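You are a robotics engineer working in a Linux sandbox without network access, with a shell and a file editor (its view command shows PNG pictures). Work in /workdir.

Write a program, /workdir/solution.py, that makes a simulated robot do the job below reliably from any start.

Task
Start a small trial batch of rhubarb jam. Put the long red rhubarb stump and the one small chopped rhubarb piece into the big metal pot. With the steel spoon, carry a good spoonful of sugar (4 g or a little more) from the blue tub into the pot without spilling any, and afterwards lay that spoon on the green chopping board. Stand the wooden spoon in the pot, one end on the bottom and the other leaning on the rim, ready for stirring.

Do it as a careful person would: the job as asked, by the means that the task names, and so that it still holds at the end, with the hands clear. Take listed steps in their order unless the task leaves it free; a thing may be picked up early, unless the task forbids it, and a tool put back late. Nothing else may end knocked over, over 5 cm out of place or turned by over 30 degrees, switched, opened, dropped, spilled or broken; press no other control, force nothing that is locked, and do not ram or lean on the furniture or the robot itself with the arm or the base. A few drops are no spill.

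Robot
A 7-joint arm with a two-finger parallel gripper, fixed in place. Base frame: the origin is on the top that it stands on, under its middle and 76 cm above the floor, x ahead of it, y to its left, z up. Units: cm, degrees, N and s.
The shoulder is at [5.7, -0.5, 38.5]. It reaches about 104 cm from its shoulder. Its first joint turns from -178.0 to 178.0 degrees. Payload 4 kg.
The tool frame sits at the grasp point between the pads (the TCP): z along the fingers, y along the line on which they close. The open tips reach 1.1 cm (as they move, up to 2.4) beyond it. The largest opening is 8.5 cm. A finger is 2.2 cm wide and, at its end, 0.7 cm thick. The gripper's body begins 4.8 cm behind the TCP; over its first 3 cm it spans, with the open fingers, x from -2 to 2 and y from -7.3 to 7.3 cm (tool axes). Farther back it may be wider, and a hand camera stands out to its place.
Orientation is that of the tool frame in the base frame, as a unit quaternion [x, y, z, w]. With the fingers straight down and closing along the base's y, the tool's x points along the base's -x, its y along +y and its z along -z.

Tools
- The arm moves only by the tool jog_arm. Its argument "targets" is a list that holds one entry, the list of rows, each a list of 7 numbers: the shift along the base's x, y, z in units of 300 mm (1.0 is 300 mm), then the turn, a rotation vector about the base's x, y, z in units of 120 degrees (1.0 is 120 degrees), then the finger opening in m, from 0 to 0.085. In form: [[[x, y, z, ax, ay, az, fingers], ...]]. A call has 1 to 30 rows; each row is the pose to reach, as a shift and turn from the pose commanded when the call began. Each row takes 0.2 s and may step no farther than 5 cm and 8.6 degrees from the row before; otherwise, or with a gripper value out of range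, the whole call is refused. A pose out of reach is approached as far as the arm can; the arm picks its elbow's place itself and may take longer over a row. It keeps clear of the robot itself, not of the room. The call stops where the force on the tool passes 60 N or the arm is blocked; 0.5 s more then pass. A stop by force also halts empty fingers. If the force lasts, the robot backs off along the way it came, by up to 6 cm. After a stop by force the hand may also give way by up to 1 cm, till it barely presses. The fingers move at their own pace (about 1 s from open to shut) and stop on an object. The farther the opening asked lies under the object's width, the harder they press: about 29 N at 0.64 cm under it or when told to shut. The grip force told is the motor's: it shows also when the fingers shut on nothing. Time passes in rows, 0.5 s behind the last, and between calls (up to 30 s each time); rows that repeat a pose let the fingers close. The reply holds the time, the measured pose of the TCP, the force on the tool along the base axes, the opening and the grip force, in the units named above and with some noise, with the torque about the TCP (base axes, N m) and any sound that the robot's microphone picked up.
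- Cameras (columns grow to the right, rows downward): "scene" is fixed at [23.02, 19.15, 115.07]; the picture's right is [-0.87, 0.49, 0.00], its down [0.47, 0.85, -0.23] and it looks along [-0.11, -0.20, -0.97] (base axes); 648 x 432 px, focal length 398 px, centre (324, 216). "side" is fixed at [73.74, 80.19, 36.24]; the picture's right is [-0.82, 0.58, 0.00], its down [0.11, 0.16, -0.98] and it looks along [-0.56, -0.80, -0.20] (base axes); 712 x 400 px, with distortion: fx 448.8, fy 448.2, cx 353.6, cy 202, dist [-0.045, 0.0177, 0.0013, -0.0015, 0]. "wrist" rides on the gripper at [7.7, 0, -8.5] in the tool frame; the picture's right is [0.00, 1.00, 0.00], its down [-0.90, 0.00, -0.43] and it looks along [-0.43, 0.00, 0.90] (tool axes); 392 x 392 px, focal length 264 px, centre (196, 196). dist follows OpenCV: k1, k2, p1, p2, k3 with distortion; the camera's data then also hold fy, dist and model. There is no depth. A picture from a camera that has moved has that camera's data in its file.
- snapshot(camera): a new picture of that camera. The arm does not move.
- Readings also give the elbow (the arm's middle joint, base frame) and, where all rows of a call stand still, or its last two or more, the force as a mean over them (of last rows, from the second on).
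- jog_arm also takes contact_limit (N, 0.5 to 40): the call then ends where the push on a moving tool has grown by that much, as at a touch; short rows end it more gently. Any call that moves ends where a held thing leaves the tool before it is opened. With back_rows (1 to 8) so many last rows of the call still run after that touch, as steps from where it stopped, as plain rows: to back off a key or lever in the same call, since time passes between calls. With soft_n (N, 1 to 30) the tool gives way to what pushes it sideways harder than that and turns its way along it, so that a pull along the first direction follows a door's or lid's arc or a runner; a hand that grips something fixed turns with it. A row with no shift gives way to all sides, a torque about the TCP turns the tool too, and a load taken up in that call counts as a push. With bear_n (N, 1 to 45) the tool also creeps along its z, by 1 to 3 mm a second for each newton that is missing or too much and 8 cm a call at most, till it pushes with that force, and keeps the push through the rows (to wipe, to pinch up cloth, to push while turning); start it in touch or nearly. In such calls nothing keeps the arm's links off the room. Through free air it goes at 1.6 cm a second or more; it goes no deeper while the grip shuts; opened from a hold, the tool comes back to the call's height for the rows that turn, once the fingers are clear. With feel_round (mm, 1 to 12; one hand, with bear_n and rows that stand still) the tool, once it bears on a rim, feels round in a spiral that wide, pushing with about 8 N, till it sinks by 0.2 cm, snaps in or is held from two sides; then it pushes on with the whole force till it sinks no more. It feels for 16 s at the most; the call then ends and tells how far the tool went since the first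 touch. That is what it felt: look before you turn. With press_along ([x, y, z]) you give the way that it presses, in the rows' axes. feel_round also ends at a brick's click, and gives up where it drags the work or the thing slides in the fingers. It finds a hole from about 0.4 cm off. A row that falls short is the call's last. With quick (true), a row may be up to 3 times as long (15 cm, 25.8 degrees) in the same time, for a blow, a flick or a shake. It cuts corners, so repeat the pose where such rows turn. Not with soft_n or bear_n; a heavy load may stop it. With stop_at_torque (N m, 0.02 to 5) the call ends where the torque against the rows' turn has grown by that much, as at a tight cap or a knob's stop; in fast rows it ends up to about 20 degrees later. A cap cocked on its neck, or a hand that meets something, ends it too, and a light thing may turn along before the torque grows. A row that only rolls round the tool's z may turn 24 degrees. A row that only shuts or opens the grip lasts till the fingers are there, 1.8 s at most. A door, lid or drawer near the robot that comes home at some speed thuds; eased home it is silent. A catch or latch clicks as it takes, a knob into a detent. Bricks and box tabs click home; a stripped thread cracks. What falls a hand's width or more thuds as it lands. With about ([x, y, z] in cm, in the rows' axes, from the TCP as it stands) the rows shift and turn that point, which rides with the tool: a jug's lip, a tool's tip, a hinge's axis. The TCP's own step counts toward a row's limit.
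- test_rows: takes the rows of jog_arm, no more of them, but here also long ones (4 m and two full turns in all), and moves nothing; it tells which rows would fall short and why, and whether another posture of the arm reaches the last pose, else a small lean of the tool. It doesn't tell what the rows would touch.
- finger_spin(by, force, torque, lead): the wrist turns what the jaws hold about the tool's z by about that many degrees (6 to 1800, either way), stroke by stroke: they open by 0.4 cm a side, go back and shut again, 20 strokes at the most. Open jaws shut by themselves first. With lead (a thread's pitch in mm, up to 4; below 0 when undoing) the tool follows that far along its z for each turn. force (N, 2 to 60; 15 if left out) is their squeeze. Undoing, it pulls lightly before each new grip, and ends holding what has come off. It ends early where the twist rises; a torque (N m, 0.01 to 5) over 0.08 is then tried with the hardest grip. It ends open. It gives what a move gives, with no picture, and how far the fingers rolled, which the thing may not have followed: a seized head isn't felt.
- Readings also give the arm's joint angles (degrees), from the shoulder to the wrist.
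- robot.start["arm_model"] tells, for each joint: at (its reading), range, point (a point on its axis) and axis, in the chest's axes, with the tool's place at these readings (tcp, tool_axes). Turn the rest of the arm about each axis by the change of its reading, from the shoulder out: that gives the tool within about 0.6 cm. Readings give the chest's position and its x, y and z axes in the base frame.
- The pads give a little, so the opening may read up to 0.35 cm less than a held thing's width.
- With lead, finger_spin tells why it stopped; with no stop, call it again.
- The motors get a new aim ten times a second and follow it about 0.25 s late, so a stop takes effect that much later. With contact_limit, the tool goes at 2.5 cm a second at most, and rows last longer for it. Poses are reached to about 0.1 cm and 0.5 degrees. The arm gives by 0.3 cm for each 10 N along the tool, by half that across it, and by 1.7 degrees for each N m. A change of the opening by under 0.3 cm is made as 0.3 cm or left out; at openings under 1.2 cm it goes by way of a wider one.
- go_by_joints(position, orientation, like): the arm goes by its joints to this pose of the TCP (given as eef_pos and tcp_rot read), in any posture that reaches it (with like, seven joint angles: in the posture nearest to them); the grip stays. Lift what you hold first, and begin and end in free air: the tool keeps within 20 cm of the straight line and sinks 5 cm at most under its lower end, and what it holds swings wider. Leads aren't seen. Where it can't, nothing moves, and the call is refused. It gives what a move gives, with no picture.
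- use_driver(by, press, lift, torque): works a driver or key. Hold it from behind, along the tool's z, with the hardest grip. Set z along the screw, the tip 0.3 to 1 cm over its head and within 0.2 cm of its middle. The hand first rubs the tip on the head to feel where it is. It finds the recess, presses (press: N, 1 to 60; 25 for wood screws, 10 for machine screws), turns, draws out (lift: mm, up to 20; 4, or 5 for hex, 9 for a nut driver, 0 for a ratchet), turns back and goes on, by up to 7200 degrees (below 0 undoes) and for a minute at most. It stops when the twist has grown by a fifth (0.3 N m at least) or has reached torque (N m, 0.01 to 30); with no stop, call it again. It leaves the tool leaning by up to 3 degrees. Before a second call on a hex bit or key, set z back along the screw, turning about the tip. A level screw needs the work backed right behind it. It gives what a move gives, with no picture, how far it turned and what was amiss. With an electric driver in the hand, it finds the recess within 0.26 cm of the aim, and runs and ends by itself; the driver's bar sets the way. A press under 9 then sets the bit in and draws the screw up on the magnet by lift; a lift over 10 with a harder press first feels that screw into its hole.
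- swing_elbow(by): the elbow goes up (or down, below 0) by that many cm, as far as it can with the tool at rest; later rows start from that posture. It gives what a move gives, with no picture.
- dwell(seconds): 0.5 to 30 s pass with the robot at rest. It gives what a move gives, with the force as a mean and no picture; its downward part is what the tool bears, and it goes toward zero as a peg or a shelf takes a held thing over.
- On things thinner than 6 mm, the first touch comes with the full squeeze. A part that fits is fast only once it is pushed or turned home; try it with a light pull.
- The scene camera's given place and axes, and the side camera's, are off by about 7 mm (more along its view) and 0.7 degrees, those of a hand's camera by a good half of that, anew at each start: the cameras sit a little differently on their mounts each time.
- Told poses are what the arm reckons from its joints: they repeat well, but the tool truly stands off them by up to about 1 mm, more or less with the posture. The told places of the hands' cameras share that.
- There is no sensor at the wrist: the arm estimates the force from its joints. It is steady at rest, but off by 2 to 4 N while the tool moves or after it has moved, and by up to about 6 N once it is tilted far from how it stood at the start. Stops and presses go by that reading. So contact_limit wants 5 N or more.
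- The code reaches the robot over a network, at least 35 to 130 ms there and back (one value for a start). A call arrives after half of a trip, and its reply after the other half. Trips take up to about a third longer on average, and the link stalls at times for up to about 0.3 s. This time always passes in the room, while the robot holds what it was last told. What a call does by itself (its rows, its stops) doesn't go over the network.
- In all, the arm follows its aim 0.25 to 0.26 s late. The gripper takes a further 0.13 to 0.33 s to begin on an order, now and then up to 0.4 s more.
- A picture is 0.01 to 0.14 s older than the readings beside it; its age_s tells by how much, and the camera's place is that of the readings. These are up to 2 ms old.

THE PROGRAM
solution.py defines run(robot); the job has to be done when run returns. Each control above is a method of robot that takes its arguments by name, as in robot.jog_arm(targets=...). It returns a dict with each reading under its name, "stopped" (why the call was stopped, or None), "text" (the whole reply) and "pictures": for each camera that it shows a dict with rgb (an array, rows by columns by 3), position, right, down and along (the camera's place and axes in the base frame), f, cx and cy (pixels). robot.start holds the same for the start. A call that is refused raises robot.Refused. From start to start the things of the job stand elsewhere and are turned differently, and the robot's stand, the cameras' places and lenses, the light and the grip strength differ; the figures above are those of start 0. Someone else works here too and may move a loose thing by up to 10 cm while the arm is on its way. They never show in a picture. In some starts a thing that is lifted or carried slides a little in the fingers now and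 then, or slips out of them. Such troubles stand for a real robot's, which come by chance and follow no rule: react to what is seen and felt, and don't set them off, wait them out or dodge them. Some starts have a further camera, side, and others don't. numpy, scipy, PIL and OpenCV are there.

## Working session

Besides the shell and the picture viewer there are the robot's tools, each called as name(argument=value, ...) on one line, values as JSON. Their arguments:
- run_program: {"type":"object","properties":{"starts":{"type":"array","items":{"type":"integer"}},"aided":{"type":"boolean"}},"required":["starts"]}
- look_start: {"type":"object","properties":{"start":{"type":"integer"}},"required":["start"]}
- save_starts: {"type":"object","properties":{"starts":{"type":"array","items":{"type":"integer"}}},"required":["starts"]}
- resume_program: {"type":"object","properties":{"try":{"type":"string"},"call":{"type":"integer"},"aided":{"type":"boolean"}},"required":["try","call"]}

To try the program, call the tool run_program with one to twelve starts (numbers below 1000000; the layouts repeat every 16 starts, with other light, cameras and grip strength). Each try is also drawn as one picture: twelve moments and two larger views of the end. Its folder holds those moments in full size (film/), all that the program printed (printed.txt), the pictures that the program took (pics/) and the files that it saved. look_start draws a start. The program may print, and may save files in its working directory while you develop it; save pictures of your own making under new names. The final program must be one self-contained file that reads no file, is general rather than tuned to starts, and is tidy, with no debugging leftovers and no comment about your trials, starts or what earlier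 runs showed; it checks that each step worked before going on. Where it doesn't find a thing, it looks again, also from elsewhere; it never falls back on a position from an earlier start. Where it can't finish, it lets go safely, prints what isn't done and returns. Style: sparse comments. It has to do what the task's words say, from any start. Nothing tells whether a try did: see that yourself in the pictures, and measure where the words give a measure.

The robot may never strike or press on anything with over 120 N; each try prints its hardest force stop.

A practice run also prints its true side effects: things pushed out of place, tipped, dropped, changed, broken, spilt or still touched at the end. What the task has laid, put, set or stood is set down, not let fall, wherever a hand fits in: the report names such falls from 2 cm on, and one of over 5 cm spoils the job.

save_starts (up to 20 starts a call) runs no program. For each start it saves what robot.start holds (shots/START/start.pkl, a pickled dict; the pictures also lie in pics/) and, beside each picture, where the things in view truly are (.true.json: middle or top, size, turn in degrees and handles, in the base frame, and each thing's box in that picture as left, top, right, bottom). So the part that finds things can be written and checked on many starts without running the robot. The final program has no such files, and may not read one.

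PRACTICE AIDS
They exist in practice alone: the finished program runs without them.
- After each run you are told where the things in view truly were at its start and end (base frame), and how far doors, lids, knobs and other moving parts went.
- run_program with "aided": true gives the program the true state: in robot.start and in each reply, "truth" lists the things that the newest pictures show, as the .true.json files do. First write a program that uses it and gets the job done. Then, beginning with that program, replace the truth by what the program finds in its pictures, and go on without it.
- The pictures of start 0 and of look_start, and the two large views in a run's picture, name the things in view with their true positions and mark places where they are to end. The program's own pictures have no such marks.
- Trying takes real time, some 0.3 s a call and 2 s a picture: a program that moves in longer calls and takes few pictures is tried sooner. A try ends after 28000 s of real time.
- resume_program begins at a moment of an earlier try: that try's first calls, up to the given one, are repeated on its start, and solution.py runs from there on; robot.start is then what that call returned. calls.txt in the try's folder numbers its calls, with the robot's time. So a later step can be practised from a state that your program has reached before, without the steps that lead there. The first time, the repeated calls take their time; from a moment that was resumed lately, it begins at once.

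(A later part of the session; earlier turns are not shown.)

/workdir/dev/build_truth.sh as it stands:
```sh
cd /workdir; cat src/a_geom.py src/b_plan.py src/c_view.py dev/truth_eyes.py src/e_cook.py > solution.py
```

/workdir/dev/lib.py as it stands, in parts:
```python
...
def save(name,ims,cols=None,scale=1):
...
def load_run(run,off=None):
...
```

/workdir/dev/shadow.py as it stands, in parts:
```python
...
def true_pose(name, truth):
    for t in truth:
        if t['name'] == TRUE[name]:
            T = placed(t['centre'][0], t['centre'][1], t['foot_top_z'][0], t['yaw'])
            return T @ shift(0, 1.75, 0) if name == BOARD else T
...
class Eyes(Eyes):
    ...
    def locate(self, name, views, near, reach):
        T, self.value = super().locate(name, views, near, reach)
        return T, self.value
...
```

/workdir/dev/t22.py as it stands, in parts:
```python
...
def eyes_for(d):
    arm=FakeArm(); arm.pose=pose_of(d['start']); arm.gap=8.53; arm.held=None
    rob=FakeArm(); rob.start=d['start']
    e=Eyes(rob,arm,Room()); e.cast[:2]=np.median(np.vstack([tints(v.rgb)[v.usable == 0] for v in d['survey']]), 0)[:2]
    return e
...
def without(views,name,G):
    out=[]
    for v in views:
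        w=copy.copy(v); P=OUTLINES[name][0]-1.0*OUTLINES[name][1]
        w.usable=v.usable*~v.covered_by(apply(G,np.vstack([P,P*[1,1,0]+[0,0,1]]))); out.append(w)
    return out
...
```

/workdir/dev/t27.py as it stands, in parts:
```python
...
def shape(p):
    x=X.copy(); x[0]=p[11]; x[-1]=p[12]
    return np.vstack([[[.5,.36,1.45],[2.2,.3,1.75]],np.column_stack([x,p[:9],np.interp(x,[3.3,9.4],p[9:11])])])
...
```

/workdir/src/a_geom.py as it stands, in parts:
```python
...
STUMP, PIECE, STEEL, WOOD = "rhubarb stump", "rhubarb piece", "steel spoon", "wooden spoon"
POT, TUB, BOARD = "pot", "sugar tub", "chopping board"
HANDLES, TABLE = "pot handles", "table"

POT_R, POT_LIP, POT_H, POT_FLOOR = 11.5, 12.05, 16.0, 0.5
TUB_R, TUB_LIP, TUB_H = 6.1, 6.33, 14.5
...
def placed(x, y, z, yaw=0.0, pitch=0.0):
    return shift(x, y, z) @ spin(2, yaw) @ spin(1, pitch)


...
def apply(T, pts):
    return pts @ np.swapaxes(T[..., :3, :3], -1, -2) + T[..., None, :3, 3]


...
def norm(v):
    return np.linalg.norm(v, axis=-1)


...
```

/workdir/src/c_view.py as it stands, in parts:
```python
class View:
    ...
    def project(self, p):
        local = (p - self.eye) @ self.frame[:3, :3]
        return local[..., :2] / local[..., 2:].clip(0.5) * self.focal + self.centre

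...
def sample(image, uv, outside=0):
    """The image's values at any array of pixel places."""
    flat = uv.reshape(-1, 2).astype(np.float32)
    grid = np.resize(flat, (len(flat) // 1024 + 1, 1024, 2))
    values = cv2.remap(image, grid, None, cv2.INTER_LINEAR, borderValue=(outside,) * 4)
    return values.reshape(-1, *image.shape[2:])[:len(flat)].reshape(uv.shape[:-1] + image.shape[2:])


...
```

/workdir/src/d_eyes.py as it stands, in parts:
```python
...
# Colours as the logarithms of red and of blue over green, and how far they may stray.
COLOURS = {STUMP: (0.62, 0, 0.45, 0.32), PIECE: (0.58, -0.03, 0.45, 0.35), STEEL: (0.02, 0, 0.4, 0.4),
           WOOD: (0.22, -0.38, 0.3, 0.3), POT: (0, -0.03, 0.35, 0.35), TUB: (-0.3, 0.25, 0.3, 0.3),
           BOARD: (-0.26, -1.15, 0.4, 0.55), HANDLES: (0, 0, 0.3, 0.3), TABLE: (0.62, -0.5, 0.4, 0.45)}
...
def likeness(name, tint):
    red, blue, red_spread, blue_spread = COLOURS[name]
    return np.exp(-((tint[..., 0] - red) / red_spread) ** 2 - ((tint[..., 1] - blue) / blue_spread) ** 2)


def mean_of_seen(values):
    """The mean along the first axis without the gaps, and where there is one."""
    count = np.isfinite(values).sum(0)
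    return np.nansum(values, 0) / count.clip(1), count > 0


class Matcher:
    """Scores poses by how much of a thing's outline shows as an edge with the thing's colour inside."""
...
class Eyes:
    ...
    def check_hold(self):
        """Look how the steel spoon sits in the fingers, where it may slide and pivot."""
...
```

```bash
cd /workdir && cat src/e_cook.py
```

```text
def grip(s, lean, flipped, clearance):
    """The hand in a lying thing's frame, its fingertips at s and that far above the support."""
    z = clearance + 1.1 * abs(np.sin(np.radians(lean)))
    return hand_at(s, 0, z, 180 * flipped, lean) @ shift(0, 0, -FINGER_REACH)


def way_down(hand):
    back = hand @ shift(0, 0, -14)
    return [raised(back, hand[2, 3] + TRAVEL_Z + 0.5 - back[2, 3]), hand @ shift(0, 0, -5), hand]


def apart(A, B):
    return norm(A[:3, 3] - B[:3, 3]), abs(wrap(yaw_of(A) - yaw_of(B)))


def smooth(path, rows):
    marks = np.cumsum([0, *rows])
    return np.column_stack([np.interp(np.arange(marks[-1] + 1), marks, c) for c in np.transpose(path)])


def eased(A, B):
    """Poses from A to B that start and stop gently."""
    fine = between(A, B, 0.05, 0.15)[0]
    share = (1 - np.cos(np.linspace(0, np.pi, len(fine) // 20 + 4)[1:])) / 2
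    return fine[np.round(share * (len(fine) - 1)).astype(int)]


class Worker:
    """Looking, travelling, taking up and setting down."""

    def __init__(self, robot):
        self.room = Room()
        self.things = self.room.things
        self.arm = Arm(robot, self.room)
        self.planner = Planner(self.arm.kin, self.room)
        self.eyes = Eyes(robot, self.arm, self.room)
        self.origin = None

    def rank(self, options, gap=None, load=None, **how):
        load = self.arm.load if load is None else load
        return self.planner.rank(options, gap or self.arm.gap, self.arm.q, load, **how)

    def go(self, options, limit=np.inf, **how):
        """Travel to the first pose of the best workable option; gives its poses and its note."""
        barred, floor = [], TRAVEL_Z if self.room.clutter else SURVEY_Z
        for cost, keys, note, q in self.rank(options, **how):
            if cost > limit or len(barred) > 7:
                break
            if any(abs(q - other).max() < 30 for other in barred):
                continue
            route = self.planner.route(self.arm.q, q, self.arm.gap, self.arm.load, floor)
            if route:
                self.arm.travel(route)
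                return keys, note
            barred.append(q)
        raise NoWay("no clear way for the arm")

    def rise(self, height=TRAVEL_Z + 1):
        """Take the hand, and what it holds, up clear of everything."""
        here = self.arm.pose
        lift = height - self.planner.hand_clearance(here, self.arm.gap, self.arm.load, None)[1]
        if lift < 0.5:
            return
        ways = [(0, 0, 0)] + [(*(far * heading(a)), far / 5) for far in (4, 9) for a in range(0, 360, 45)]
        options = []
        for (x, y, cost), first in itertools.product(ways, (min(2.5, lift), min(7, lift))):
            options.append((cost, [raised(here, first), shift(x, y, first) @ here, shift(x, y, lift) @ here], None))
        ranked = self.rank(options, stay=True)
        self.arm.jog(ranked[0][1] if ranked else [raised(here, lift)], step=2)

    def view_from(self, point, height, baseline=0.0):
        """Take pictures of a point from that height: one, or three beside each other for depth."""
        options = []
        for yaw, tilt, extra in itertools.product(range(0, 360, 20), (0, 10, 20), (0, 6)):
            T = hand_at(0, 0, height + extra, yaw, tilt + 17)
            eye = apply(T, self.eyes.mount)[0]
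            T[:2, 3] = point[:2] - eye[:2] - (eye[2] - point[2]) * np.tan(np.radians(tilt)) * heading(yaw)
            keys = [T @ shift(0, -baseline, 0), T, T @ shift(0.9 * baseline, 0, 0.43 * baseline)]
            options.append((abs(tilt - 10) / 12 + extra / 4, keys, None))
        keys, _ = self.go(options)
        views = [self.eyes.shoot()]
        for key in keys[1:] if baseline else []:
            self.arm.jog([key])
            views.append(self.eyes.shoot())
        return views

    def tour(self, centre, radius, bearings, height=SURVEY_Z + 8, baseline=0.0):
        """Views of places on a circle, leaving out those that the arm can't get to."""
        for bearing in bearings:
            with contextlib.suppress(NoWay):
                yield self.view_from(np.append(centre + radius * heading(bearing), 0), height, baseline)

    def survey(self):
        here = self.arm.pose
        out = here[:2, 3] - BASE_AXIS
        if here[2, 3] < SURVEY_Z:
            top = shift(*out * min(0, 46 / norm(out) - 1), SURVEY_Z + 4 - here[2, 3]) @ here
            lean = Rot.from_rotvec([out[1], -out[0], 0] / norm(out) * 12, degrees=True)
            top[:3, :3] = lean.as_matrix() @ top[:3, :3]
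            self.arm.jog([raised(here, (top[2, 3] - here[2, 3]) / 2), top], step=4)
        groups = [*self.tour(BASE_AXIS, 62, (-30, 15, 55, 90), baseline=5),
                  *self.tour(BASE_AXIS, 38, (80, 30, -25), baseline=5)]
        if not groups:
            raise Setback("the table could not be looked over")
        views = sum(groups, [])
        self.eyes.calibrate(views)
        for name in (POT, TUB, BOARD, WOOD, STEEL):
            if not self.eyes.find(name, views):
                self.search(name)
        self.eyes.map_table(groups)

    def search(self, name):
        """Look for a thing around where it was last (rhubarb at first on the board), then all over the table."""
        self.room.lose(name)
        last = self.room.lost.get(name, self.things.get(BOARD))
        self.rise()
        if last is not None and self.room.clutter:
            for radius, bearings, height in ((0, [0], 30), (0, [0], 45), (20, range(0, 360, 60), 36)):
                for views in self.tour(last[:2, 3], radius, bearings, height):
                    if self.eyes.find(name, views, last, 25 + radius):
                        return
        for radius, bearings in ((45, (80, 30, -20, -70)), (65, (-30, 15, 60)), (40, (105, 140, 175, -110))):
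            for views in self.tour(BASE_AXIS, radius, bearings):
                if self.eyes.find(name, views):
                    return
        raise Setback(f"the {name} is nowhere to be seen")

    def need(self, *names):
        for name in names:
            if name not in self.things:
                self.search(name)

    def recheck(self, name):
        """Look at a thing from here; gives how it stands off from what was thought, or None if that is much."""
        before, views = self.things[name], [self.eyes.shoot()]
        if not self.eyes.find(name, views, before, 13):
            if self.arm.grams:
                raise Setback(f"the {name} is not in sight")
            self.search(name)
            return None
        after = self.things[name]
        far, turn = apart(before, after)
        if far > 1.2 or turn > (50 if name == PIECE else 8):
            return None
        return after @ np.linalg.inv(before)

    def approach(self, name, options, **how):
        """Go to where the best option begins and make sure that the thing is still where it was."""
        self.need(name)
        for _ in range(5):
            keys, note = self.go(list(options(self.things[name])), **how)
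            correction = self.recheck(name)
            if correction is not None:
                return correction @ keys, note
        raise Setback(f"the {name} does not stay put")

    def take(self, name, grips, limit=np.inf):
        opening, least, most = GRASPS[name]
        self.arm.fingers(OPEN)
        keys, _ = self.approach(name, lambda T: [(cost, way_down(T @ g), None) for cost, g in grips],
                                gap=opening, ignore=name, limit=limit)
        self.arm.jog([keys[1]], gap=max(opening, 5.5))
        correction = self.recheck(name)
        if correction is None:
            raise Setback(f"the {name} has been moved")
        _, above, hand = correction @ keys
        self.arm.jog([above], gap=opening)
        if self.arm.jog([hand], step=0.5, touch=7):
            short = norm(self.arm.pose[:3, 3] - hand[:3, 3])
            self.arm.jog([raised(self.arm.pose, 0.3)])
            if short > 0.7:
                self.room.lose(name)
                raise Setback(f"the fingers met something on the way to the {name}")
        self.arm.fingers(0)
        if not least < self.arm.gap < most:
            self.arm.fingers(opening)
            self.room.lose(name)
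            raise Setback(f"the fingers missed the {name}")
        self.origin = self.things.pop(name)
        self.arm.held, self.arm.in_hand = name, np.linalg.inv(self.arm.pose) @ self.origin
        self.arm.in_hand[1, 3] = 0
        self.rise()
        if name == STEEL:
            self.eyes.check_hold()

    def hand_for(self, pose):
        return pose @ np.linalg.inv(self.arm.in_hand)

    def set_down(self, keys):
        """Bring the held thing along the poses to rest at the last, and let go."""
        name = self.arm.held
        self.arm.jog(keys[:-1])
        if self.arm.jog(keys[-1:], step=0.5, turn=1.5, touch=6):
            if norm(self.arm.pose[:3, 3] - keys[-1][:3, 3]) > 2.2:
                self.arm.jog(keys[-2::-1])
                raise Setback(f"the {name} met something on its way down")
        self.things[name] = self.arm.pose @ self.arm.in_hand
        self.arm.held, self.arm.grams = None, 0
        self.arm.fingers(self.arm.gap + 1.8)

    def lay(self, places):
        """Lay the held thing at the best of (cost, pose)."""
        keys, _ = self.go([(cost, way_down(self.hand_for(raised(T, 0.05))), None) for cost, T in places],
                          gap=self.arm.gap + 1.8)
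        self.set_down(keys)
        self.arm.jog(keys[-2::-1])

    def confirm(self, name, test, where):
        self.arm.fingers(OPEN)
        if not self.eyes.find(name, [self.eyes.shoot()], self.things[name], 8):
            self.search(name)
        if not test(name):
            raise Setback(f"the {name} is not {where}")

    def let_go(self):
        """Put back whatever is still held."""
        if self.arm.held:
            places = [self.origin, *self.eyes.bare_places(self.arm.held, self.origin)]
            self.lay([(apart(T, self.origin) @ np.array([0.2, 0.02]), T) for T in places])

    def attempt(self, step, *arguments):
        for _ in range(8):
            try:
                self.rise()
                if not self.arm.held:
                    self.arm.fingers(OPEN)
                step(*arguments)
                return True
            except Setback as trouble:
                print(f"setback: {trouble}")
        return False


class Cook(Worker):
    def __init__(self, robot):
        super().__init__(robot)
        self.sugar_level, self.sugar_spot, self.poured = None, np.zeros(2), 0

    def add_rhubarb(self, name):
        if self.arm.held != name:
            self.need(POT, *([STUMP, PIECE] if name == STUMP else [name]))
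            if self.room.in_pot(name):
                return
            quarters = (0, 90, 180, 270) if name == PIECE else (0, 180)
            self.take(name, [(abs(lean) / 8, spin(2, a) @ grip(0, lean, 0, 0.25))
                             for a in quarters for lean in (0, 10, -10, 20)])

        def options(pot):
            outward = pot[:2, 3] - BASE_AXIS
            spare = pot[:2, 3] + 6.5 * outward / norm(outward)
            for yaw, back, side in itertools.product(range(0, 360, 20), (1, 2, 3), (-2.8, 2.8)):
                x, y = pot[:2, 3] - back * heading(yaw) + side * heading(yaw + 90)
                turned = yaw + yaw_of(self.arm.pose @ self.arm.in_hand) - yaw_of(self.arm.pose)
                place = placed(x, y, POT_FLOOR + 0.05, turned)
                crowding = (9 - norm(balls_of(name, place)[:, :2] - spare).min()).clip(0)
                yield crowding / 2, [raised(self.hand_for(place), dz) for dz in (30, 18, 3, 0)], None

        keys, _ = self.approach(POT, options, gap=self.arm.gap + 1.8)
        self.set_down(keys)
        self.arm.jog(keys[-2::-1])
        self.confirm(name, self.room.in_pot, "in the pot")

    def ready_to_scoop(self):
        if self.arm.held != STEEL:
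            return False
        hand = np.linalg.inv(self.arm.in_hand) @ shift(0, 0, FINGER_REACH)
        return hand[0, 0] > 0 and 24 < np.degrees(np.arcsin(hand[0, 2])) < 56 and -5 < hand[0, 3] < 1.5

    def fetch_spoon(self):
        """Take the steel spoon slantwise from behind, after laying it handier if that can't be done."""
        scooping = [(abs(lean - 40) / 8 + abs(s + 1.3), grip(s, lean, 0, 0.15))
                    for s in (-1.3, -2) for lean in (40, 35, 45)]
        if not self.arm.held:
            with contextlib.suppress(NoWay):
                return self.take(STEEL, scooping, limit=5)
            self.take_spoon_for(self.handy_places(self.things[STEEL], scooping[0][1]))
        self.lay(self.handy_places(self.origin, scooping[0][1]))
        self.take(STEEL, scooping)

    def handy_places(self, around, wanted):
        places = self.eyes.bare_places(STEEL, around)
        options = [(apart(T, around)[0] / 15, way_down(T @ wanted), k) for k, T in enumerate(places)]
        ranked = self.planner.rank(options, GRASPS[STEEL][0], self.arm.q, ignore=STEEL)
        return [(cost, places[k]) for k, cost in {k: cost for cost, _, k, _ in ranked[::-1]}.items()]

    def take_spoon_for(self, places):
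        """Take the steel spoon in a grip that can lay it at one of the places."""
        grips = []
        for lean, flipped in itertools.product((-30, -15, 0, 15, 30, 45), (0, 1)):
            hold = grip(-1, lean, flipped, 0.15)
            ranked = self.rank([(cost, way_down(T @ hold), None) for cost, T in places], GRASPS[STEEL][0],
                               balls_of(STEEL, np.linalg.inv(hold)), ignore=STEEL)
            grips += [(r[0] + abs(s) / 2, grip(s, lean, flipped, 0.15)) for r in ranked[:1] for s in (-1, 1, -3)]
        self.take(STEEL, grips)

    def spoon_path(self, origin, bearing, path):
        """Hand poses for the steel spoon's tip at (ahead, height, pitch) from a place."""
        return [self.hand_for(placed(*(origin + u * heading(bearing)), z, bearing, pitch) @ shift(-STEEL_TIP))
                for u, z, pitch in path]

    def dig(self, exit_pitch, high):
        z = self.sugar_level
        steeper = max(0, 5 * (9.5 - z))
        level = (2.5, 19.5 + 1.5 * high, 0)
        return np.array([level, (2, 18 + high, 22), (1, 17 + high / 2, 45), (-1.2, z + 1.5, 62 + steeper / 2),
                         (-0.3, z - 1.2, 58 + steeper), (2.1, z - 2.1, 50 + steeper),
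                         (3.3, z - 1.8, exit_pitch + steeper), (3.3, z + 2.5, exit_pitch),
                         (3.1, 13.7 + high / 4, 30), (2.8, 16 + high, 14), level])

    def pour_point(self):
        pot = self.things[POT][:2, 3]
        toward = self.things[STUMP][:2, 3] - pot if self.room.in_pot(STUMP) else np.zeros(2)
        return pot + toward * 2 / max(norm(toward), 2)

    def scoop(self):
        def options(tub):
            for bearing, high in itertools.product(range(0, 360, 15), (0, 8)):
                keys = self.spoon_path(tub[:2, 3], bearing, [(0, 25 + high, 0), *self.dig(EXIT_PITCH, high)])
                for turn in (0, -40, 40, -80, 80):
                    pouring = self.spoon_path(self.pour_point(), bearing + turn, POUR)
                    yield abs(turn) / 70 + high / 4, keys + pouring, (bearing, high)

        _, (bearing, high) = self.approach(TUB, options, ignore=TUB)
        self.eyes.check_hold()
        if not self.ready_to_scoop():
            raise Setback("the steel spoon has slid in the fingers")
        exit_pitch = EXIT_PITCH
        for _ in range(4):
            path = smooth(self.dig(exit_pitch, high), (5, 5, 6, 4, 5, 5, 10, 4, 5, 6))
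            poses, in_hand = self.spoon_path(self.things[TUB][:2, 3], bearing, path), self.arm.in_hand
            self.arm.jog(poses[:1])
            self.arm.grams = 0.1
            self.arm.jog(poses[1:], turn=7)
            self.arm.grams = max(0.1, self.eyes.sugar_on_spoon())
            print(f"about {self.arm.grams:.1f} g of sugar on the spoon")
            if LEAST_SUGAR <= self.poured + self.arm.grams <= MOST_SUGAR:
                break
            if apart(in_hand, self.arm.in_hand)[0] < 0.5:
                exit_pitch += 5 if self.poured + self.arm.grams > MOST_SUGAR else -5

    def over_pot(self):
        """Carry the spoon level to above the pot; gives its bearing there."""
        for _ in range(4):
            now = yaw_of(self.arm.pose @ self.arm.in_hand)
            options = [(abs(turn) / 70, [self.arm.pose, *self.spoon_path(self.pour_point(), now + turn, POUR)],
                        now + turn) for turn in range(-90, 91, 10)]
            ranked = self.rank(options, stay=True, ignore=TUB)
            if not ranked:
                raise NoWay("no clear way to pour")
            _, keys, bearing, _ = ranked[0]
            self.arm.jog(eased(self.arm.pose, keys[1]))
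            if self.recheck(POT) is not None:
                return bearing
        raise Setback("the pot does not stay put")

    def pour(self):
        bearing, point, grams = self.over_pot(), self.pour_point(), self.arm.grams
        self.arm.jog(self.spoon_path(point, bearing, smooth(POUR, (10, 8, 10, 8))))
        self.poured, self.sugar_spot = self.poured + grams, point - self.things[POT][:2, 3]
        self.arm.send([raised(self.arm.pose, dz) for dz in (1.2, 0, 1.2, 0, 0, 0)])
        self.arm.jog(self.spoon_path(point, bearing, smooth(POUR[::-1], (5, 5, 4, 5))))
        left = self.eyes.sugar_on_spoon() - 6
        self.arm.grams = min(left, grams) if left > 2 else 0
        self.poured -= self.arm.grams

    def add_sugar(self):
        self.need(POT, TUB)
        if self.sugar_level is None:
            self.sugar_level = self.eyes.sugar_level(self.view_from(self.things[TUB][:3, 3] + [0, 0, 10], 24, 2.5))
        if not self.arm.grams and self.poured < LEAST_SUGAR:
            if not self.ready_to_scoop():
                self.fetch_spoon()
            self.scoop()
        if self.arm.grams:
            self.pour()
        if self.arm.grams or self.poured < LEAST_SUGAR:
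            raise Setback("there is not enough sugar in the pot yet")

    def lay_spoon(self):
        def places(board):
            for x, y, yaw in itertools.product((0, -3, 3, -5.5, 5.5), (0, -3, 3), range(0, 360, 15)):
                place = placed(x, y, BOARD_H + 0.05, yaw)
                margin = (BOARD_HALF - abs(balls_of(STEEL, place)[:, :2]).max(0)).min()
                if margin > 2:
                    yield (7 - margin) / 3 + np.hypot(x, y) / 6, board @ place

        def options(board):
            return [(cost, way_down(self.hand_for(T)), T) for cost, T in places(board)]

        self.need(BOARD)
        if self.arm.held != STEEL:
            self.need(STEEL)
            if self.room.on_board(STEEL):
                return
            self.take_spoon_for(list(places(self.things[BOARD])))
        keys, _ = self.approach(BOARD, options, gap=self.arm.gap + 1.8)
        place = keys[-1] @ self.arm.in_hand
        self.eyes.check_hold()
        keys = way_down(self.hand_for(place))
        self.set_down(keys)
        self.arm.jog(keys[-2::-1])
        self.confirm(STEEL, self.room.on_board, "on the board")

    def spoon_stands(self):
        self.rise(26)
        self.arm.fingers(OPEN)
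        for height in (38, 50):
            views = self.view_from(self.things[POT][:3, 3] + [0, 0, 8], height)
            if self.eyes.find(POT, views, self.things[POT], 13) and self.eyes.find_leaning(views[0]):
                return True
        return False

    def stand_spoon(self):
        def options(pot, hold):
            for bearing, out in itertools.product(range(0, 360, 15), (6.5, 5)):
                foot = out * heading(bearing)
                rest = leaning(pot, foot[None], np.array([bearing]))[0] @ shift(WOOD_TIP)
                keys = [raised(rest, dz) @ spin(1, more) @ shift(-WOOD_TIP) @ hold
                        for dz, more in ((23.5, 10), (3.5, 10), (0.3, 6), (-0.1, 0))]
                level = placed(*pot[:2, 3], 36, bearing) @ shift(-hold[0, 3], 0, 0) @ hold
                yield (7 - norm(foot - self.sugar_spot)).clip(0) + (6.5 - out) / 3, [level, *keys], None

        def lower_part(hold):
            balls = balls_of(WOOD, np.linalg.inv(hold))
            return balls[len(balls) // 3:]

        self.need(POT)
        if self.arm.held != WOOD:
            if WOOD in self.room.lost and WOOD not in self.things or self.room.in_pot(WOOD):
                if self.spoon_stands():
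                    return
                self.room.lose(WOOD)
            self.need(WOOD)
            grips = []
            for lean, flipped in itertools.product((0, 15, -15), (0, 1)):
                hold = grip(-3, lean, flipped, 0.12)
                ranked = self.rank(list(options(self.things[POT], hold)), gap=3, load=lower_part(hold), ignore=WOOD)
                grips += [(r[0] + abs(lean) / 15, hold) for r in ranked[:1]]
            self.take(WOOD, grips)
        hold = np.linalg.inv(self.arm.in_hand)
        keys, _ = self.approach(POT, lambda pot: options(pot, hold), gap=3, load=lower_part(hold))
        self.set_down(keys)
        if not self.spoon_stands():
            raise Setback("the wooden spoon is not seen standing in the pot")


def run(robot):
    cook = Cook(robot)
    steps = [("look over the table", cook.survey),
             ("put the rhubarb stump into the pot", cook.add_rhubarb, STUMP),
             ("put the rhubarb piece into the pot", cook.add_rhubarb, PIECE),
             ("carry a spoonful of sugar into the pot", cook.add_sugar),
             ("lay the steel spoon on the board", cook.lay_spoon),
             ("stand the wooden spoon in the pot", cook.stand_spoon)]
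    for k, (title, *step) in enumerate(steps):
        if not cook.attempt(*step):
            cook.attempt(cook.let_go)
            print("not done:", "; ".join(rest[0] for rest in steps[k:]))
            return
        print("done:", title)
```

```bash
cd /workdir && cat dev/lib.py dev/shadow.py dev/t22.py dev/build.sh dev/build_shadow.sh; ls dev runs; cat runs/016_start28/printed.txt; cat runs/016_start28/calls.txt | head -150 | cut -c1-150
```

```text
import pickle,time,glob,sys,os,json
from PIL import Image
for _f in sorted(glob.glob('/workdir/src/[a-z]_*.py')): exec(compile(open(_f).read(),_f,'exec'))
np.set_printoptions(precision=2,suppress=True,linewidth=200)
def save(name,ims,cols=None,scale=1):
    if not isinstance(ims,list): ims=[ims]
    ims=[np.clip(i,0,255).astype(np.uint8) for i in ims]
    ims=[np.dstack([i]*3) if i.ndim==2 else i for i in ims]
    if scale!=1: ims=[cv2.resize(i,None,fx=scale,fy=scale,interpolation=cv2.INTER_CUBIC if scale>1 else cv2.INTER_AREA) for i in ims]
    cols=cols or len(ims); h=max(i.shape[0] for i in ims)+2; w=max(i.shape[1] for i in ims)+2
    M=np.zeros((-(-len(ims)//cols)*h,cols*w,3),np.uint8)
    for k,i in enumerate(ims): M[k//cols*h:k//cols*h+i.shape[0],k%cols*w:k%cols*w+i.shape[1]]=i
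    Image.fromarray(M).save('/workdir/pics/'+name+'.png')
def pose_of(st):
    T=shift(np.array(st['eef_pos'],float)); T[:3,:3]=Rot.from_quat(st['tcp_rot']).as_matrix(); return T
def draw(v,pts,col=(0,255,0),im=None,k=1,r=0):
    if im is None: im=cv2.resize(v.rgb,None,fx=k,fy=k,interpolation=cv2.INTER_CUBIC)
    for u,w in (v.project(pts).reshape(-1,2)+.5)*k-.5: cv2.circle(im,(int(round(u)),int(round(w))),r,col,-1)
    return im
_src=open('/workdir/dev/truth_eyes.py').read(); exec(_src[:_src.index('class Eyes')])
def load_run(run,off=None):
    d=pickle.load(open(f'/workdir/runs/{run}/log.pkl','rb'))
    vs=[View(e['view'],e['pose']) for e in d['log']]
    sv=[v for v,e in zip(vs,d['log']) if ('survey',) in e['use']]
    d['off']=mount_offset(sv,8.53) if off is None else off
    for v,e in zip(vs,d['log']):
        v.adjust(d['off'],e['gap']); v.e=e
    d['views']=vs; d['survey']=sv
    return d


import pickle, time
TRUE = {STUMP: 'rhubarb stump', PIECE: 'rhubarb piece', STEEL: 'spoon', WOOD: 'wooden spoon', POT: 'stock pot', TUB: 'sugar tub', BOARD: 'chopping board'}
def true_pose(name, truth):
    for t in truth:
        if t['name'] == TRUE[name]:
            T = placed(t['centre'][0], t['centre'][1], t['foot_top_z'][0], t['yaw'])
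            return T @ shift(0, 1.75, 0) if name == BOARD else T
def err(name,T,G):
    if T is None or G is None: return 'none'
    if name==STUMP: G=G@shift(0,.35,0)
    E=np.linalg.inv(G)@T; p={PIECE:90,BOARD:180,POT:180}.get(name,360)
    return f'dx {E[0,3]:5.2f} dy {E[1,3]:5.2f} dz {E[2,3]:5.2f} yaw {(yaw_of(E)+p/2)%p-p/2:6.1f}' if name not in (TUB,) else f'dx {T[0,3]-G[0,3]:5.2f} dy {T[1,3]-G[1,3]:5.2f}'
class Eyes(Eyes):
    def __init__(self, *a):
        super().__init__(*a); self.log = []
        np.set_printoptions(precision=2, suppress=True, linewidth=200)
    def dump(self):
        pickle.dump(dict(log=self.log, start=self.robot.start, off=self.offset, cast=self.cast, not_bare=None if self.not_bare is None else self.not_bare.data.astype(np.float32), clutter=None if self.room.clutter is None else self.room.clutter.data), open('log.pkl', 'wb'))
    def shoot(self):
        r = self.robot.snapshot(camera='wrist')
        v = View(r['pictures']['wrist'], self.arm.pose); v.adjust(self.offset, self.arm.gap)
        t = r.get('truth', [])
        v.truth = t['things'] if isinstance(t, dict) else t
        v.entry = dict(view=r['pictures']['wrist'], pose=self.arm.pose.copy(), gap=self.arm.gap, truth=v.truth, held=self.arm.held, in_hand=self.arm.in_hand, use=[], things=dict(self.things))
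        v.k = len(self.log); self.log.append(v.entry); self.last = v
        if v.k > 20: self.dump()
        return v
    def calibrate(self, views):
        super().calibrate(views)
        for v in views: v.entry['use'].append(('survey',))
        print('  offset', self.offset, 'cast', self.cast)
    def locate(self, name, views, near, reach):
        T, self.value = super().locate(name, views, near, reach)
        return T, self.value
    def find(self, name, views, near=None, reach=85):
        ok = super().find(name, views, near, reach)
        for v in views: v.entry['use'].append(('find', name, near, reach))
        print(f'  {views[0].k:3} {name:15} {self.value:.2f}', err(name, self.things.get(name), true_pose(name, sum([v.truth for v in views[::-1]], []))) if ok else 'NOT FOUND', '' if near is None or not ok else np.array(apart(near, self.things[name])))
        return ok
    def check_hold(self):
        before = self.arm.in_hand
        v, T = super().check_hold()
        v.entry['use'].append(('hold',)); v.entry['fit'] = T
        E = np.linalg.inv(before) @ self.arm.in_hand
        print(f'  {v.k:3} hold gap {self.arm.gap} change', E[:3, 3], round(np.degrees(np.arcsin(-E[2, 0])), 1), 'true centre', [((np.linalg.inv(v.hand @ self.arm.in_hand) @ [*t['centre'], 1])[:3], t['tilt']) for t in v.truth if t['name'] == 'spoon'])
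        return v, T
    def sugar_level(self, views):
        for v in views: v.entry['use'].append(('level',))
        z = super().sugar_level(views); print('  level', z)
        return z
    def sugar_on_spoon(self):
        g = super().sugar_on_spoon(); self.last.entry['use'].append(('load', g)); self.dump()
        return g
    def find_leaning(self, view):
        ok = super().find_leaning(view); view.entry['use'].append(('standing',)); self.dump()
        T = self.things.get(WOOD)
        print(f'  {view.k:3} leaning', ok, None if T is None else (apply(T, np.array([[0, 0, .8]]))[0], yaw_of(T), np.degrees(np.arcsin(-T[2, 0]))), [(t['centre'], t['yaw'], t['tilt'], t['foot_top_z']) for t in view.truth if t['name'] == 'wooden spoon'])
        return ok
exec(open('dev/lib.py').read())
import copy
class FakeArm: pass
def eyes_for(d):
    arm=FakeArm(); arm.pose=pose_of(d['start']); arm.gap=8.53; arm.held=None
    rob=FakeArm(); rob.start=d['start']
    e=Eyes(rob,arm,Room()); e.cast[:2]=np.median(np.vstack([tints(v.rgb)[v.usable == 0] for v in d['survey']]), 0)[:2]
    return e
def err(name,T,G):
    if T is None or G is None: return 'none'
    if name==STUMP: G=G@shift(0,.35,0)
    E=np.linalg.inv(G)@T; p={PIECE:90,BOARD:180,POT:180}.get(name,360)
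    return f'dx {E[0,3]:5.2f} dy {E[1,3]:5.2f} dz {E[2,3]:5.2f} yaw {(yaw_of(E)+p/2)%p-p/2:6.1f}' if name not in (TUB,) else f'dx {T[0,3]-G[0,3]:5.2f} dy {T[1,3]-G[1,3]:5.2f}'
def without(views,name,G):
    out=[]
    for v in views:
        w=copy.copy(v); P=OUTLINES[name][0]-1.0*OUTLINES[name][1]
        w.usable=v.usable*~v.covered_by(apply(G,np.vstack([P,P*[1,1,0]+[0,0,1]]))); out.append(w)
    return out
if __name__=='__main__':
  for run in sys.argv[1:]:
    d=load_run(run); e=eyes_for(d); truth=sum([v.e['truth'] for v in d['survey'][::-1]],[])
    print('==',run)
    for name in (POT,TUB,BOARD,WOOD,STEEL,STUMP,PIECE):
        if name==BOARD and d.get('clutter') is not None: e.room.clutter=cKDTree(d['clutter'])
        t=time.time(); T,val=e.locate(name,d['survey'],None,85); t=time.time()-t; G=true_pose(name,truth)
        F,neg=e.locate(name,without(d['survey'],name,G),None,85); e.things[name]=T
        print(f'survey {name:15} {val:.2f} neg {neg:.2f}',err(name,T,G),f'{t:.1f}s',None if F is None else F[:2,3])
    for k,v in enumerate(d['views']):
        for u in v.e['use']:
            if u[0]=='find' and u[2] is not None:
                e.arm.held,e.arm.in_hand=v.e['held'],v.e['in_hand']; name=u[1]; e.things.pop(e.arm.held,None); G=true_pose(name,v.e['truth'])
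                if G is None: continue
                t=time.time(); T,val=e.locate(name,[v],u[2]@placed(.5,-.4,0,2),u[3]); t=time.time()-t
                F,neg=e.locate(name,without([v],name,G),None,85); e.things[name]=T
                print(f'{k:6} {name:15} {val:.2f} neg {neg:.2f}',err(name,T,G),f'{t:.1f}s',None if F is None else F[:2,3])
cd /workdir; cat src/[a-e]_*.py > solution.py
cd /workdir; cat src/[a-d]_*.py dev/shadow.py src/e_cook.py > solution.py
dev:
base.py
build.sh
build_shadow.sh
build_truth.sh
cam.py
clutter.npy
kin.py
lib.py
mkclutter.py
mock.py
mockall.sh
mont.py
sc.py
shadow.py
survey_try.py
t1.py
t10.py
t11.py
t12.py
t13.py
t14.py
t15.py
t16.py
t17.py
t18.py
t19.py
t2.py
t20.py
t21.py
t22.py
t23.py
t24.py
t25.py
t26.py
t27.py
t28.py
t3.py
t4.py
t5.py
t6.py
t7.py
t8.py
t9.py
tip.py
tk.py
truth_eyes.py

runs:
002_start3
004_start7
005_start12
006_start12
007_start12
008_start12
009_start12
010_start12
011_start12
012_start12
013_start0
013_start10
013_start4
014_start12
015_start1
015_start12
015_start4
016_start28
016_start32
  offset [ 0.46  0.46 -0.34] cast [ 0.02 -0.07  0.  ]
    0 pot             0.63 dx  0.23 dy  0.10 dz  0.00 yaw   -1.0 
    0 sugar tub       0.47 dx  0.22 dy  0.04 
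    0 chopping board  0.69 dx -0.14 dy  0.25 dz  0.00 yaw    0.3 
    0 wooden spoon    0.63 dx  0.30 dy  0.10 dz  0.00 yaw   -0.1 
    0 steel spoon     0.64 dx -0.24 dy -0.33 dz  0.00 yaw    0.1 
done: look over the table
   21 rhubarb stump   0.41 dx -0.08 dy  0.18 dz  0.00 yaw   -1.8 [11.27 10.94]
   22 rhubarb piece   0.40 dx -0.18 dy  0.11 dz  0.00 yaw    1.4 [  4.37 144.86]
   23 rhubarb stump   0.52 dx -0.62 dy  0.24 dz  0.00 yaw    0.6 [0.54 2.39]
   24 rhubarb stump   0.51 dx -0.67 dy  0.21 dz  0.00 yaw   -1.4 [0.06 1.94]
   25 pot             0.49 dx -0.04 dy  0.34 dz  0.00 yaw   -1.0 [0.37 0.  ]
   26 rhubarb stump   0.63 dx -0.01 dy  0.22 dz  0.00 yaw   -1.0 [0.75 2.62]
done: put the rhubarb stump into the pot
   27 rhubarb piece   0.65 dx -0.01 dy -0.05 dz  0.00 yaw   -1.6 [0.23 2.97]
   28 rhubarb piece   0.73 dx -0.20 dy -0.04 dz  0.00 yaw    0.0 [0.19 1.58]
   29 pot             0.50 dx -0.02 dy -0.00 dz  0.00 yaw   -1.0 [0.35 0.  ]
   30 rhubarb piece   0.61 dx  0.11 dy -0.11 dz  0.00 yaw   -1.9 [0.3  2.19]
done: put the rhubarb piece into the pot
   31 sugar tub       0.82 dx  0.09 dy  0.04 [0.13 0.  ]
  level 9.99651328058889
   34 steel spoon     0.73 dx -0.09 dy -0.20 dz  0.00 yaw    0.5 [0.2  0.38]
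   35 steel spoon     0.81 dx -0.13 dy -0.15 dz  0.00 yaw    0.5 [0.06 0.  ]
   36 hold gap 0.92 change [ 0.06  0.   -0.01] 0.2 true centre [(array([0.02, 0.03, 0.92]), 5)]
   37 sugar tub       0.52 dx  0.13 dy  0.08 [0.06 0.  ]
   38 hold gap 0.92 change [-0.    0.    0.04] -1.3 true centre [(array([0.1 , 0.01, 0.9 ]), 5)]
   39 hold gap 0.92 change [0.04 0.   0.01] -0.3 true centre [(array([0.04, 0.05, 0.81]), 5)]
about 6.0 g of sugar on the spoon
   40 pot             0.53 dx -0.04 dy  0.01 dz  0.00 yaw   -1.0 [0.03 0.  ]
   41 hold gap 0.92 change [ 0.07  0.   -0.04] 1.0 true centre [(array([0.01, 0.06, 0.87]), 5)]
done: carry a spoonful of sugar into the pot
   42 chopping board  0.52 dx -0.02 dy  0.08 dz  0.00 yaw    0.5 [0.2 0.2]
   43 hold gap 0.92 change [-0.01  0.   -0.05] 1.4 true centre [(array([0.  , 0.06, 0.94]), 5)]
   44 steel spoon     0.66 dx  0.08 dy -0.12 dz  0.00 yaw    0.4 [0.1  1.17]
done: lay the steel spoon on the board
   45 wooden spoon    0.72 dx  0.10 dy  0.19 dz  0.00 yaw    0.0 [0.22 0.1 ]
   46 wooden spoon    0.69 dx  0.21 dy  0.19 dz  0.00 yaw    0.0 [0.11 0.  ]
   47 pot             0.59 dx -0.12 dy  0.22 dz  0.00 yaw   -1.0 [0.23 0.  ]
   48 pot             0.63 dx -0.03 dy  0.18 dz  0.00 yaw   -1.0 [0.1 0. ]
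   48 leaning True (array([29.17, -1.34, 10.79]), np.float64(-30.00000000000003), np.float64(44.05468441306775)) [([29.2, -1.6, 10.7], -30.0, 44, [-0.3, 21.7])]
done: stand the wooden spoon in the pot
1 1.7 s jog_arm
2 5.8 s go_by_joints
3 9.7 s go_by_joints
4 9.8 s snapshot
5 11.0 s jog_arm
6 11.1 s snapshot
7 12.4 s jog_arm
8 12.4 s snapshot
9 15.8 s go_by_joints
10 15.9 s snapshot
11 17.1 s jog_arm
12 17.1 s snapshot
13 18.3 s jog_arm
14 18.4 s snapshot
15 20.7 s go_by_joints
16 23.1 s go_by_joints
17 23.2 s snapshot
18 24.4 s jog_arm
19 24.4 s snapshot
20 25.6 s jog_arm
21 25.7 s snapshot
22 27.5 s go_by_joints
23 27.5 s snapshot
24 28.9 s jog_arm
25 28.9 s snapshot
26 30.3 s jog_arm
27 30.4 s snapshot
28 33.3 s go_by_joints
29 35.9 s go_by_joints
30 38.5 s go_by_joints
31 38.6 s snapshot
32 39.6 s jog_arm
33 39.7 s snapshot
34 41.4 s jog_arm
35 41.5 s snapshot
36 44.6 s go_by_joints
37 47.1 s go_by_joints
38 47.1 s snapshot
39 48.3 s jog_arm
40 48.4 s snapshot
41 49.6 s jog_arm
42 49.7 s snapshot
43 53.5 s go_by_joints
44 53.6 s snapshot
45 55.3 s jog_arm
46 55.4 s snapshot
47 56.5 s jog_arm
48 56.6 s snapshot
49 80.6 s go_by_joints
50 85.6 s go_by_joints
51 85.7 s snapshot
52 86.8 s go_by_joints
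53 86.9 s snapshot
54 90.8 s go_by_joints
55 90.9 s snapshot
56 92.9 s jog_arm
57 92.9 s snapshot
58 93.9 s jog_arm
59 97.4 s jog_arm
60 99.4 s jog_arm
61 102.2 s jog_arm
62 104.6 s go_by_joints
63 106.7 s go_by_joints
64 106.8 s snapshot
65 109.8 s jog_arm
66 111.9 s jog_arm
67 113.7 s jog_arm
68 117.0 s jog_arm
69 119.0 s jog_arm
70 119.1 s snapshot
71 125.5 s go_by_joints
72 131.8 s go_by_joints
73 131.9 s snapshot
74 133.8 s jog_arm
75 133.8 s snapshot
76 135.2 s jog_arm
77 137.9 s jog_arm
78 139.9 s jog_arm
79 142.7 s jog_arm
80 145.0 s go_by_joints
81 147.1 s go_by_joints
82 147.2 s snapshot
83 150.2 s jog_arm
84 152.4 s jog_arm
85 154.2 s jog_arm
86 158.1 s jog_arm
87 160.1 s jog_arm
88 160.2 s snapshot
89 165.6 s go_by_joints
90 170.9 s go_by_joints
91 176.2 s go_by_joints
92 176.2 s snapshot
93 177.8 s jog_arm
94 177.9 s snapshot
95 178.8 s jog_arm
96 178.9 s snapshot
97 182.0 s go_by_joints
98 184.6 s go_by_joints
99 187.2 s go_by_joints
100 187.3 s snapshot
101 190.3 s jog_arm
102 190.3 s snapshot
103 191.8 s jog_arm
104 194.4 s jog_arm
105 196.2 s jog_arm
106 199.9 s jog_arm
107 200.0 s snapshot
108 203.1 s go_by_joints
109 205.5 s go_by_joints
110 207.8 s go_by_joints
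111 209.6 s go_by_joints
112 209.7 s snapshot
113 209.8 s snapshot
114 211.1 s jog_arm
115 217.3 s jog_arm
116 223.2 s jog_arm
117 223.3 s snapshot
118 228.5 s jog_arm
119 228.5 s snapshot
120 233.1 s jog_arm
121 237.3 s jog_arm
122 239.1 s jog_arm
123 245.7 s jog_arm
124 245.8 s snapshot
125 247.9 s go_by_joints
126 249.9 s go_by_joints
127 252.0 s go_by_joints
128 252.1 s snapshot
129 252.8 s snapshot
130 255.2 s jog_arm
131 257.8 s jog_arm
132 259.3 s jog_arm
133 261.9 s jog_arm
134 263.9 s jog_arm
135 264.0 s snapshot
136 267.2 s go_by_joints
137 269.1 s go_by_joints
138 271.0 s go_by_joints
139 271.1 s snapshot
140 273.2 s jog_arm
141 273.3 s snapshot
142 274.9 s jog_arm
143 277.7 s jog_arm
144 279.5 s jog_arm
145 282.9 s jog_arm
146 285.3 s go_by_joints
147 287.5 s go_by_joints
148 289.8 s go_by_joints
149 292.1 s go_by_joints
150 292.1 s snapshot
```

```bash
cd /workdir && cat > dev/t29.py <<'EOF'
exec(open('dev/t22.py').read().split("if __name__")[0])
variants={'old':((0.62,0,.45,.32),(0.58,-.03,.45,.35)),'a':((0.78,0,.55,.32),(0.72,-.03,.55,.35)),'b':((0.85,0,.6,.36),(0.8,-.03,.6,.38)),'c':((0.75,-.05,.6,.4),(0.7,-.06,.6,.4))}
for run in sys.argv[1:]:
    d=load_run(run); e=eyes_for(d); e.room.clutter=cKDTree(d['clutter']) if d.get('clutter') is not None else None
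    print('==',run)
    for k,v in enumerate(d['views']):
        for u in v.e['use']:
            if u[0]=='find' and u[2] is not None and u[1] in (STUMP,PIECE):
                e.things.clear(); e.things.update(v.e['things'])
                e.arm.held,e.arm.in_hand=v.e['held'],v.e['in_hand']; name=u[1]; G=true_pose(name,v.e['truth'])
                if G is None: continue
                s=f'{k:3} {name[8:]}'
                for key,(a,b) in variants.items():
                    COLOURS[STUMP],COLOURS[PIECE]=a,b
                    T,val=e.locate(name,[v],u[2]@placed(.5,-.4,0,2),u[3])
                    F,neg=e.locate(name,without([v],name,G),None,85)
                    s+=f' | {key} {val:.2f}/{neg:.2f} {norm(T[:2,3]-G[:2,3]):.1f}'
                print(s,flush=True)
EOF
(python dev/t29.py 016_start28 015_start1 > /tmp/a.txt & python dev/t29.py 016_start32 015_start4 015_start12 > /tmp/b.txt; wait); cat /tmp/a.txt /tmp/b.txt
```

```text
== 016_start28
 21 stump | old 0.41/0.23 0.5 | a 0.42/0.19 0.6 | b 0.43/0.20 0.6 | c 0.51/0.28 0.6
 22 piece | old 0.41/0.26 0.2 | a 0.39/0.24 0.2 | b 0.40/0.24 0.2 | c 0.49/0.30 0.2
 23 stump | old 0.52/0.25 0.8 | a 0.54/0.21 0.9 | b 0.55/0.21 1.0 | c 0.60/0.29 0.9
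 24 stump | old 0.49/0.25 0.9 | a 0.59/0.22 0.9 | b 0.61/0.22 0.9 | c 0.62/0.27 0.9
 26 stump | old 0.63/0.26 0.6 | a 0.52/0.21 0.6 | b 0.49/0.21 0.6 | c 0.59/0.28 0.6
 27 piece | old 0.64/0.26 0.1 | a 0.59/0.26 0.1 | b 0.57/0.27 0.1 | c 0.68/0.31 0.1
 28 piece | old 0.73/0.14 0.2 | a 0.70/0.12 0.2 | b 0.67/0.12 0.2 | c 0.74/0.16 0.2
 30 piece | old 0.60/0.25 0.1 | a 0.51/0.23 0.2 | b 0.46/0.22 0.2 | c 0.56/0.28 0.2
== 015_start1
== 016_start32
 21 stump | old 0.42/0.24 0.7 | a 0.43/0.20 0.8 | b 0.45/0.20 0.8 | c 0.53/0.27 0.8
 22 piece | old 0.44/0.35 0.2 | a 0.45/0.34 0.2 | b 0.46/0.33 0.2 | c 0.54/0.39 0.3
 23 stump | old 0.50/0.26 0.8 | a 0.55/0.22 0.8 | b 0.57/0.23 0.8 | c 0.58/0.31 0.8
 24 stump | old 0.48/0.27 0.8 | a 0.58/0.22 0.8 | b 0.61/0.22 0.8 | c 0.61/0.29 0.7
 26 stump | old 0.74/0.35 0.6 | a 0.68/0.25 0.6 | b 0.65/0.22 0.6 | c 0.76/0.31 0.6
 27 piece | old 0.66/0.28 0.2 | a 0.63/0.23 0.2 | b 0.61/0.20 0.2 | c 0.71/0.24 0.2
 28 piece | old 0.73/0.08 0.2 | a 0.70/0.07 0.3 | b 0.67/0.09 0.2 | c 0.74/0.12 0.2
 30 piece | old 0.82/0.20 0.2 | a 0.72/0.18 0.2 | b 0.66/0.19 0.2 | c 0.77/0.23 0.2
== 015_start4Traceback (most recent call last):
  File "/workdir/dev/t29.py", line 9, in <module>
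    e.things.clear(); e.things.update(v.e['things'])
                                      ~~~^^^^^^^^^^
KeyError: 'things'
Traceback (most recent call last):
  File "/workdir/dev/t29.py", line 9, in <module>
    e.things.clear(); e.things.update(v.e['things'])
                                      ~~~^^^^^^^^^^
KeyError: 'things'
```

```bash
cd /workdir && cat > dev/t29.py <<'EOF'
exec(open('dev/t22.py').read().split("if __name__")[0])
MODE=[0]
def call(self, poses):
    points, inward = apply(poses, self.points), self.inward @ poses[:, :3, :3].transpose(0, 2, 1)
    values = np.full((max(1, len(self.sights)), *points.shape[:2]), np.nan)
    for value, (view, image, step) in zip(values, self.sights):
        inner, outer = (sample(image, view.project(points + k * inward), np.nan) for k in (step, -step))
        unrest = np.nan_to_num(norm(outer - np.roll(outer, 1, 1)))
        edge = np.tanh(norm(inner - outer) / 0.4) - 0.5 * np.tanh(unrest / 0.4)
        if MODE[0]:
            core=sample(image, view.project(points + MODE[0] * inward), np.nan)
            value[:] = edge * likeness(self.name, core)
        else: value[:] = edge * likeness(self.name, inner)
    value, seen = mean_of_seen(values)
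    return value.sum(1) / np.sqrt(seen.sum(1).clip(1) * len(self.points))
Matcher.__call__=call
variants={'c':((0.75,-.05,.6,.4),(0.7,-.06,.6,.4),0),'c.5':((0.75,-.05,.6,.4),(0.7,-.06,.6,.4),.5),'d.5':((0.75,0,.5,.3),(0.7,-.03,.5,.3),.5),'d.7':((0.75,0,.5,.3),(0.7,-.03,.5,.3),.7)}
for run in sys.argv[1:]:
    d=load_run(run); e=eyes_for(d); e.room.clutter=cKDTree(d['clutter']) if d.get('clutter') is not None else None
    print('==',run)
    for k,v in enumerate(d['views']):
        for u in v.e['use']:
            if u[0]=='find' and u[2] is not None and u[1] in (STUMP,PIECE):
                e.things.clear(); e.things.update(v.e['things'])
                e.arm.held,e.arm.in_hand=v.e['held'],v.e['in_hand']; name=u[1]; G=true_pose(name,v.e['truth'])
                if G is None: continue
                s=f'{k:3} {name[8:]}'
                for key,(a,b,m) in variants.items():
                    COLOURS[STUMP],COLOURS[PIECE],MODE[0]=a,b,m
                    T,val=e.locate(name,[v],u[2]@placed(.5,-.4,0,2),u[3])
                    F,neg=e.locate(name,without([v],name,G),None,85)
                    s+=f' | {key} {val:.2f}/{neg:.2f} {norm(T[:2,3]-G[:2,3]):.1f}'
                print(s,flush=True)
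EOF
(python dev/t29.py 016_start28 > /tmp/a.txt & python dev/t29.py 016_start32  > /tmp/b.txt; wait); cat /tmp/a.txt /tmp/b.txt
```

```text
== 016_start28
 21 stump | c 0.51/0.28 0.6 | c.5 0.61/0.26 0.8 | d.5 0.56/0.21 0.8 | d.7 0.64/0.22 0.6
 22 piece | c 0.49/0.30 0.2 | c.5 0.74/0.30 0.3 | d.5 0.68/0.21 0.3 | d.7 0.67/0.21 0.2
 23 stump | c 0.60/0.29 0.9 | c.5 0.66/0.28 0.9 | d.5 0.62/0.20 0.9 | d.7 0.70/0.20 0.6
 24 stump | c 0.62/0.27 0.9 | c.5 0.63/0.25 0.9 | d.5 0.59/0.15 0.9 | d.7 0.66/0.06 0.6
 26 stump | c 0.59/0.28 0.6 | c.5 0.74/0.22 0.6 | d.5 0.68/0.14 0.6 | d.7 0.71/0.10 0.6
 27 piece | c 0.68/0.31 0.1 | c.5 0.78/0.34 0.1 | d.5 0.75/0.29 0.1 | d.7 0.73/0.30 0.0
 28 piece | c 0.74/0.16 0.2 | c.5 0.76/0.20 0.2 | d.5 0.74/0.13 0.2 | d.7 0.73/0.15 0.2
 30 piece | c 0.56/0.28 0.2 | c.5 0.67/0.26 0.2 | d.5 0.64/0.18 0.2 | d.7 0.63/0.18 0.1
== 016_start32
 21 stump | c 0.53/0.27 0.8 | c.5 0.62/0.24 0.9 | d.5 0.57/0.22 1.0 | d.7 0.66/0.23 0.6
 22 piece | c 0.54/0.39 0.3 | c.5 0.74/0.39 0.4 | d.5 0.69/0.30 0.4 | d.7 0.69/0.24 0.3
 23 stump | c 0.58/0.31 0.8 | c.5 0.65/0.27 0.9 | d.5 0.63/0.18 0.9 | d.7 0.71/0.18 0.6
 24 stump | c 0.61/0.29 0.7 | c.5 0.64/0.23 0.4 | d.5 0.60/0.14 0.8 | d.7 0.68/0.05 0.5
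 26 stump | c 0.76/0.31 0.6 | c.5 0.82/0.24 0.6 | d.5 0.75/0.16 0.6 | d.7 0.77/0.14 0.6
 27 piece | c 0.71/0.24 0.2 | c.5 0.78/0.25 0.2 | d.5 0.74/0.21 0.2 | d.7 0.74/0.21 0.2
 28 piece | c 0.74/0.12 0.2 | c.5 0.77/0.16 0.3 | d.5 0.75/0.07 0.3 | d.7 0.73/0.08 0.3
 30 piece | c 0.77/0.23 0.2 | c.5 0.80/0.21 0.3 | d.5 0.77/0.17 0.3 | d.7 0.74/0.17 0.3
```

```bash
cd /workdir && python - <<'EOF'
import re
p='src/d_eyes.py'; s=open(p).read()
s=s.replace("COLOURS = {STUMP: (0.62, 0, 0.45, 0.32), PIECE: (0.58, -0.03, 0.45, 0.35), STEEL","COLOURS = {STUMP: (0.75, 0, 0.5, 0.3), PIECE: (0.7, -0.03, 0.5, 0.3), STEEL")
s=s.replace("""            inner, outer = (sample(image, view.project(points + k * inward), np.nan) for k in (step, -step))
            unrest""","""            inner, outer = (sample(image, view.project(points + k * inward), np.nan) for k in (step, -step))
            core = sample(image, view.project(points + 0.7 * inward), np.nan) if self.name in RHUBARB else inner
            unrest""")
s=s.replace("value[:] = edge * likeness(self.name, inner)","value[:] = edge * likeness(self.name, core)")
open(p,'w').write(s)
p='src/a_geom.py'; s=open(p).read()
s=s.replace('''HANDLES, TABLE = "pot handles", "table"\n''','''HANDLES, TABLE = "pot handles", "table"\nRHUBARB = (STUMP, PIECE)\n''')
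open(p,'w').write(s)
EOF
cat > dev/t30.py <<'EOF'
exec(open('dev/t22.py').read().split("if __name__")[0])
def bowl(v,T,z=1.5,px=40):
    xs=np.arange(10.2,2.8,-1/px); ys=np.arange(2.6,-2.6,-1/px)
    P=np.stack(np.broadcast_arrays(xs[:,None],ys[None],z),-1)
    return sample(v.rgb,v.project(apply(T,P.reshape(-1,3)).reshape(P.shape)))
def holds(run,ks=None):
    d=load_run(run); e=eyes_for(d) if len(d['survey']) else None
    for k,v in enumerate(d['views']):
        if (ks is None and ('hold',) in v.e['use']) or (ks and k in ks):
            e.arm.held,e.arm.in_hand=STEEL,v.e['in_hand']; e.shoot=lambda v=v:v
            _,T=e.check_hold(); yield k,v,T
if __name__=='__main__':
    ims=[];raw=[]
    for run,ks in (('015_start1',(41,42,43,44)),('015_start4',(38,39,40)),('015_start12',(33,34,35)),('016_start28',(38,39,41)),('016_start32',(41,42,44))):
        for k,v,T in holds(run,ks):
            im=bowl(v,T).clip(0,255).astype(np.uint8).copy(); cv2.putText(im,f'{run[9:]}#{k}',(2,14),0,.5,(255,255,0)); ims.append(im)
            if k==39 and run=='016_start28': raw.append(v.rgb)
    save('bowls',ims,6); save('raw',raw,scale=2)
EOF
python dev/t30.py
```

```text
(no output)
```

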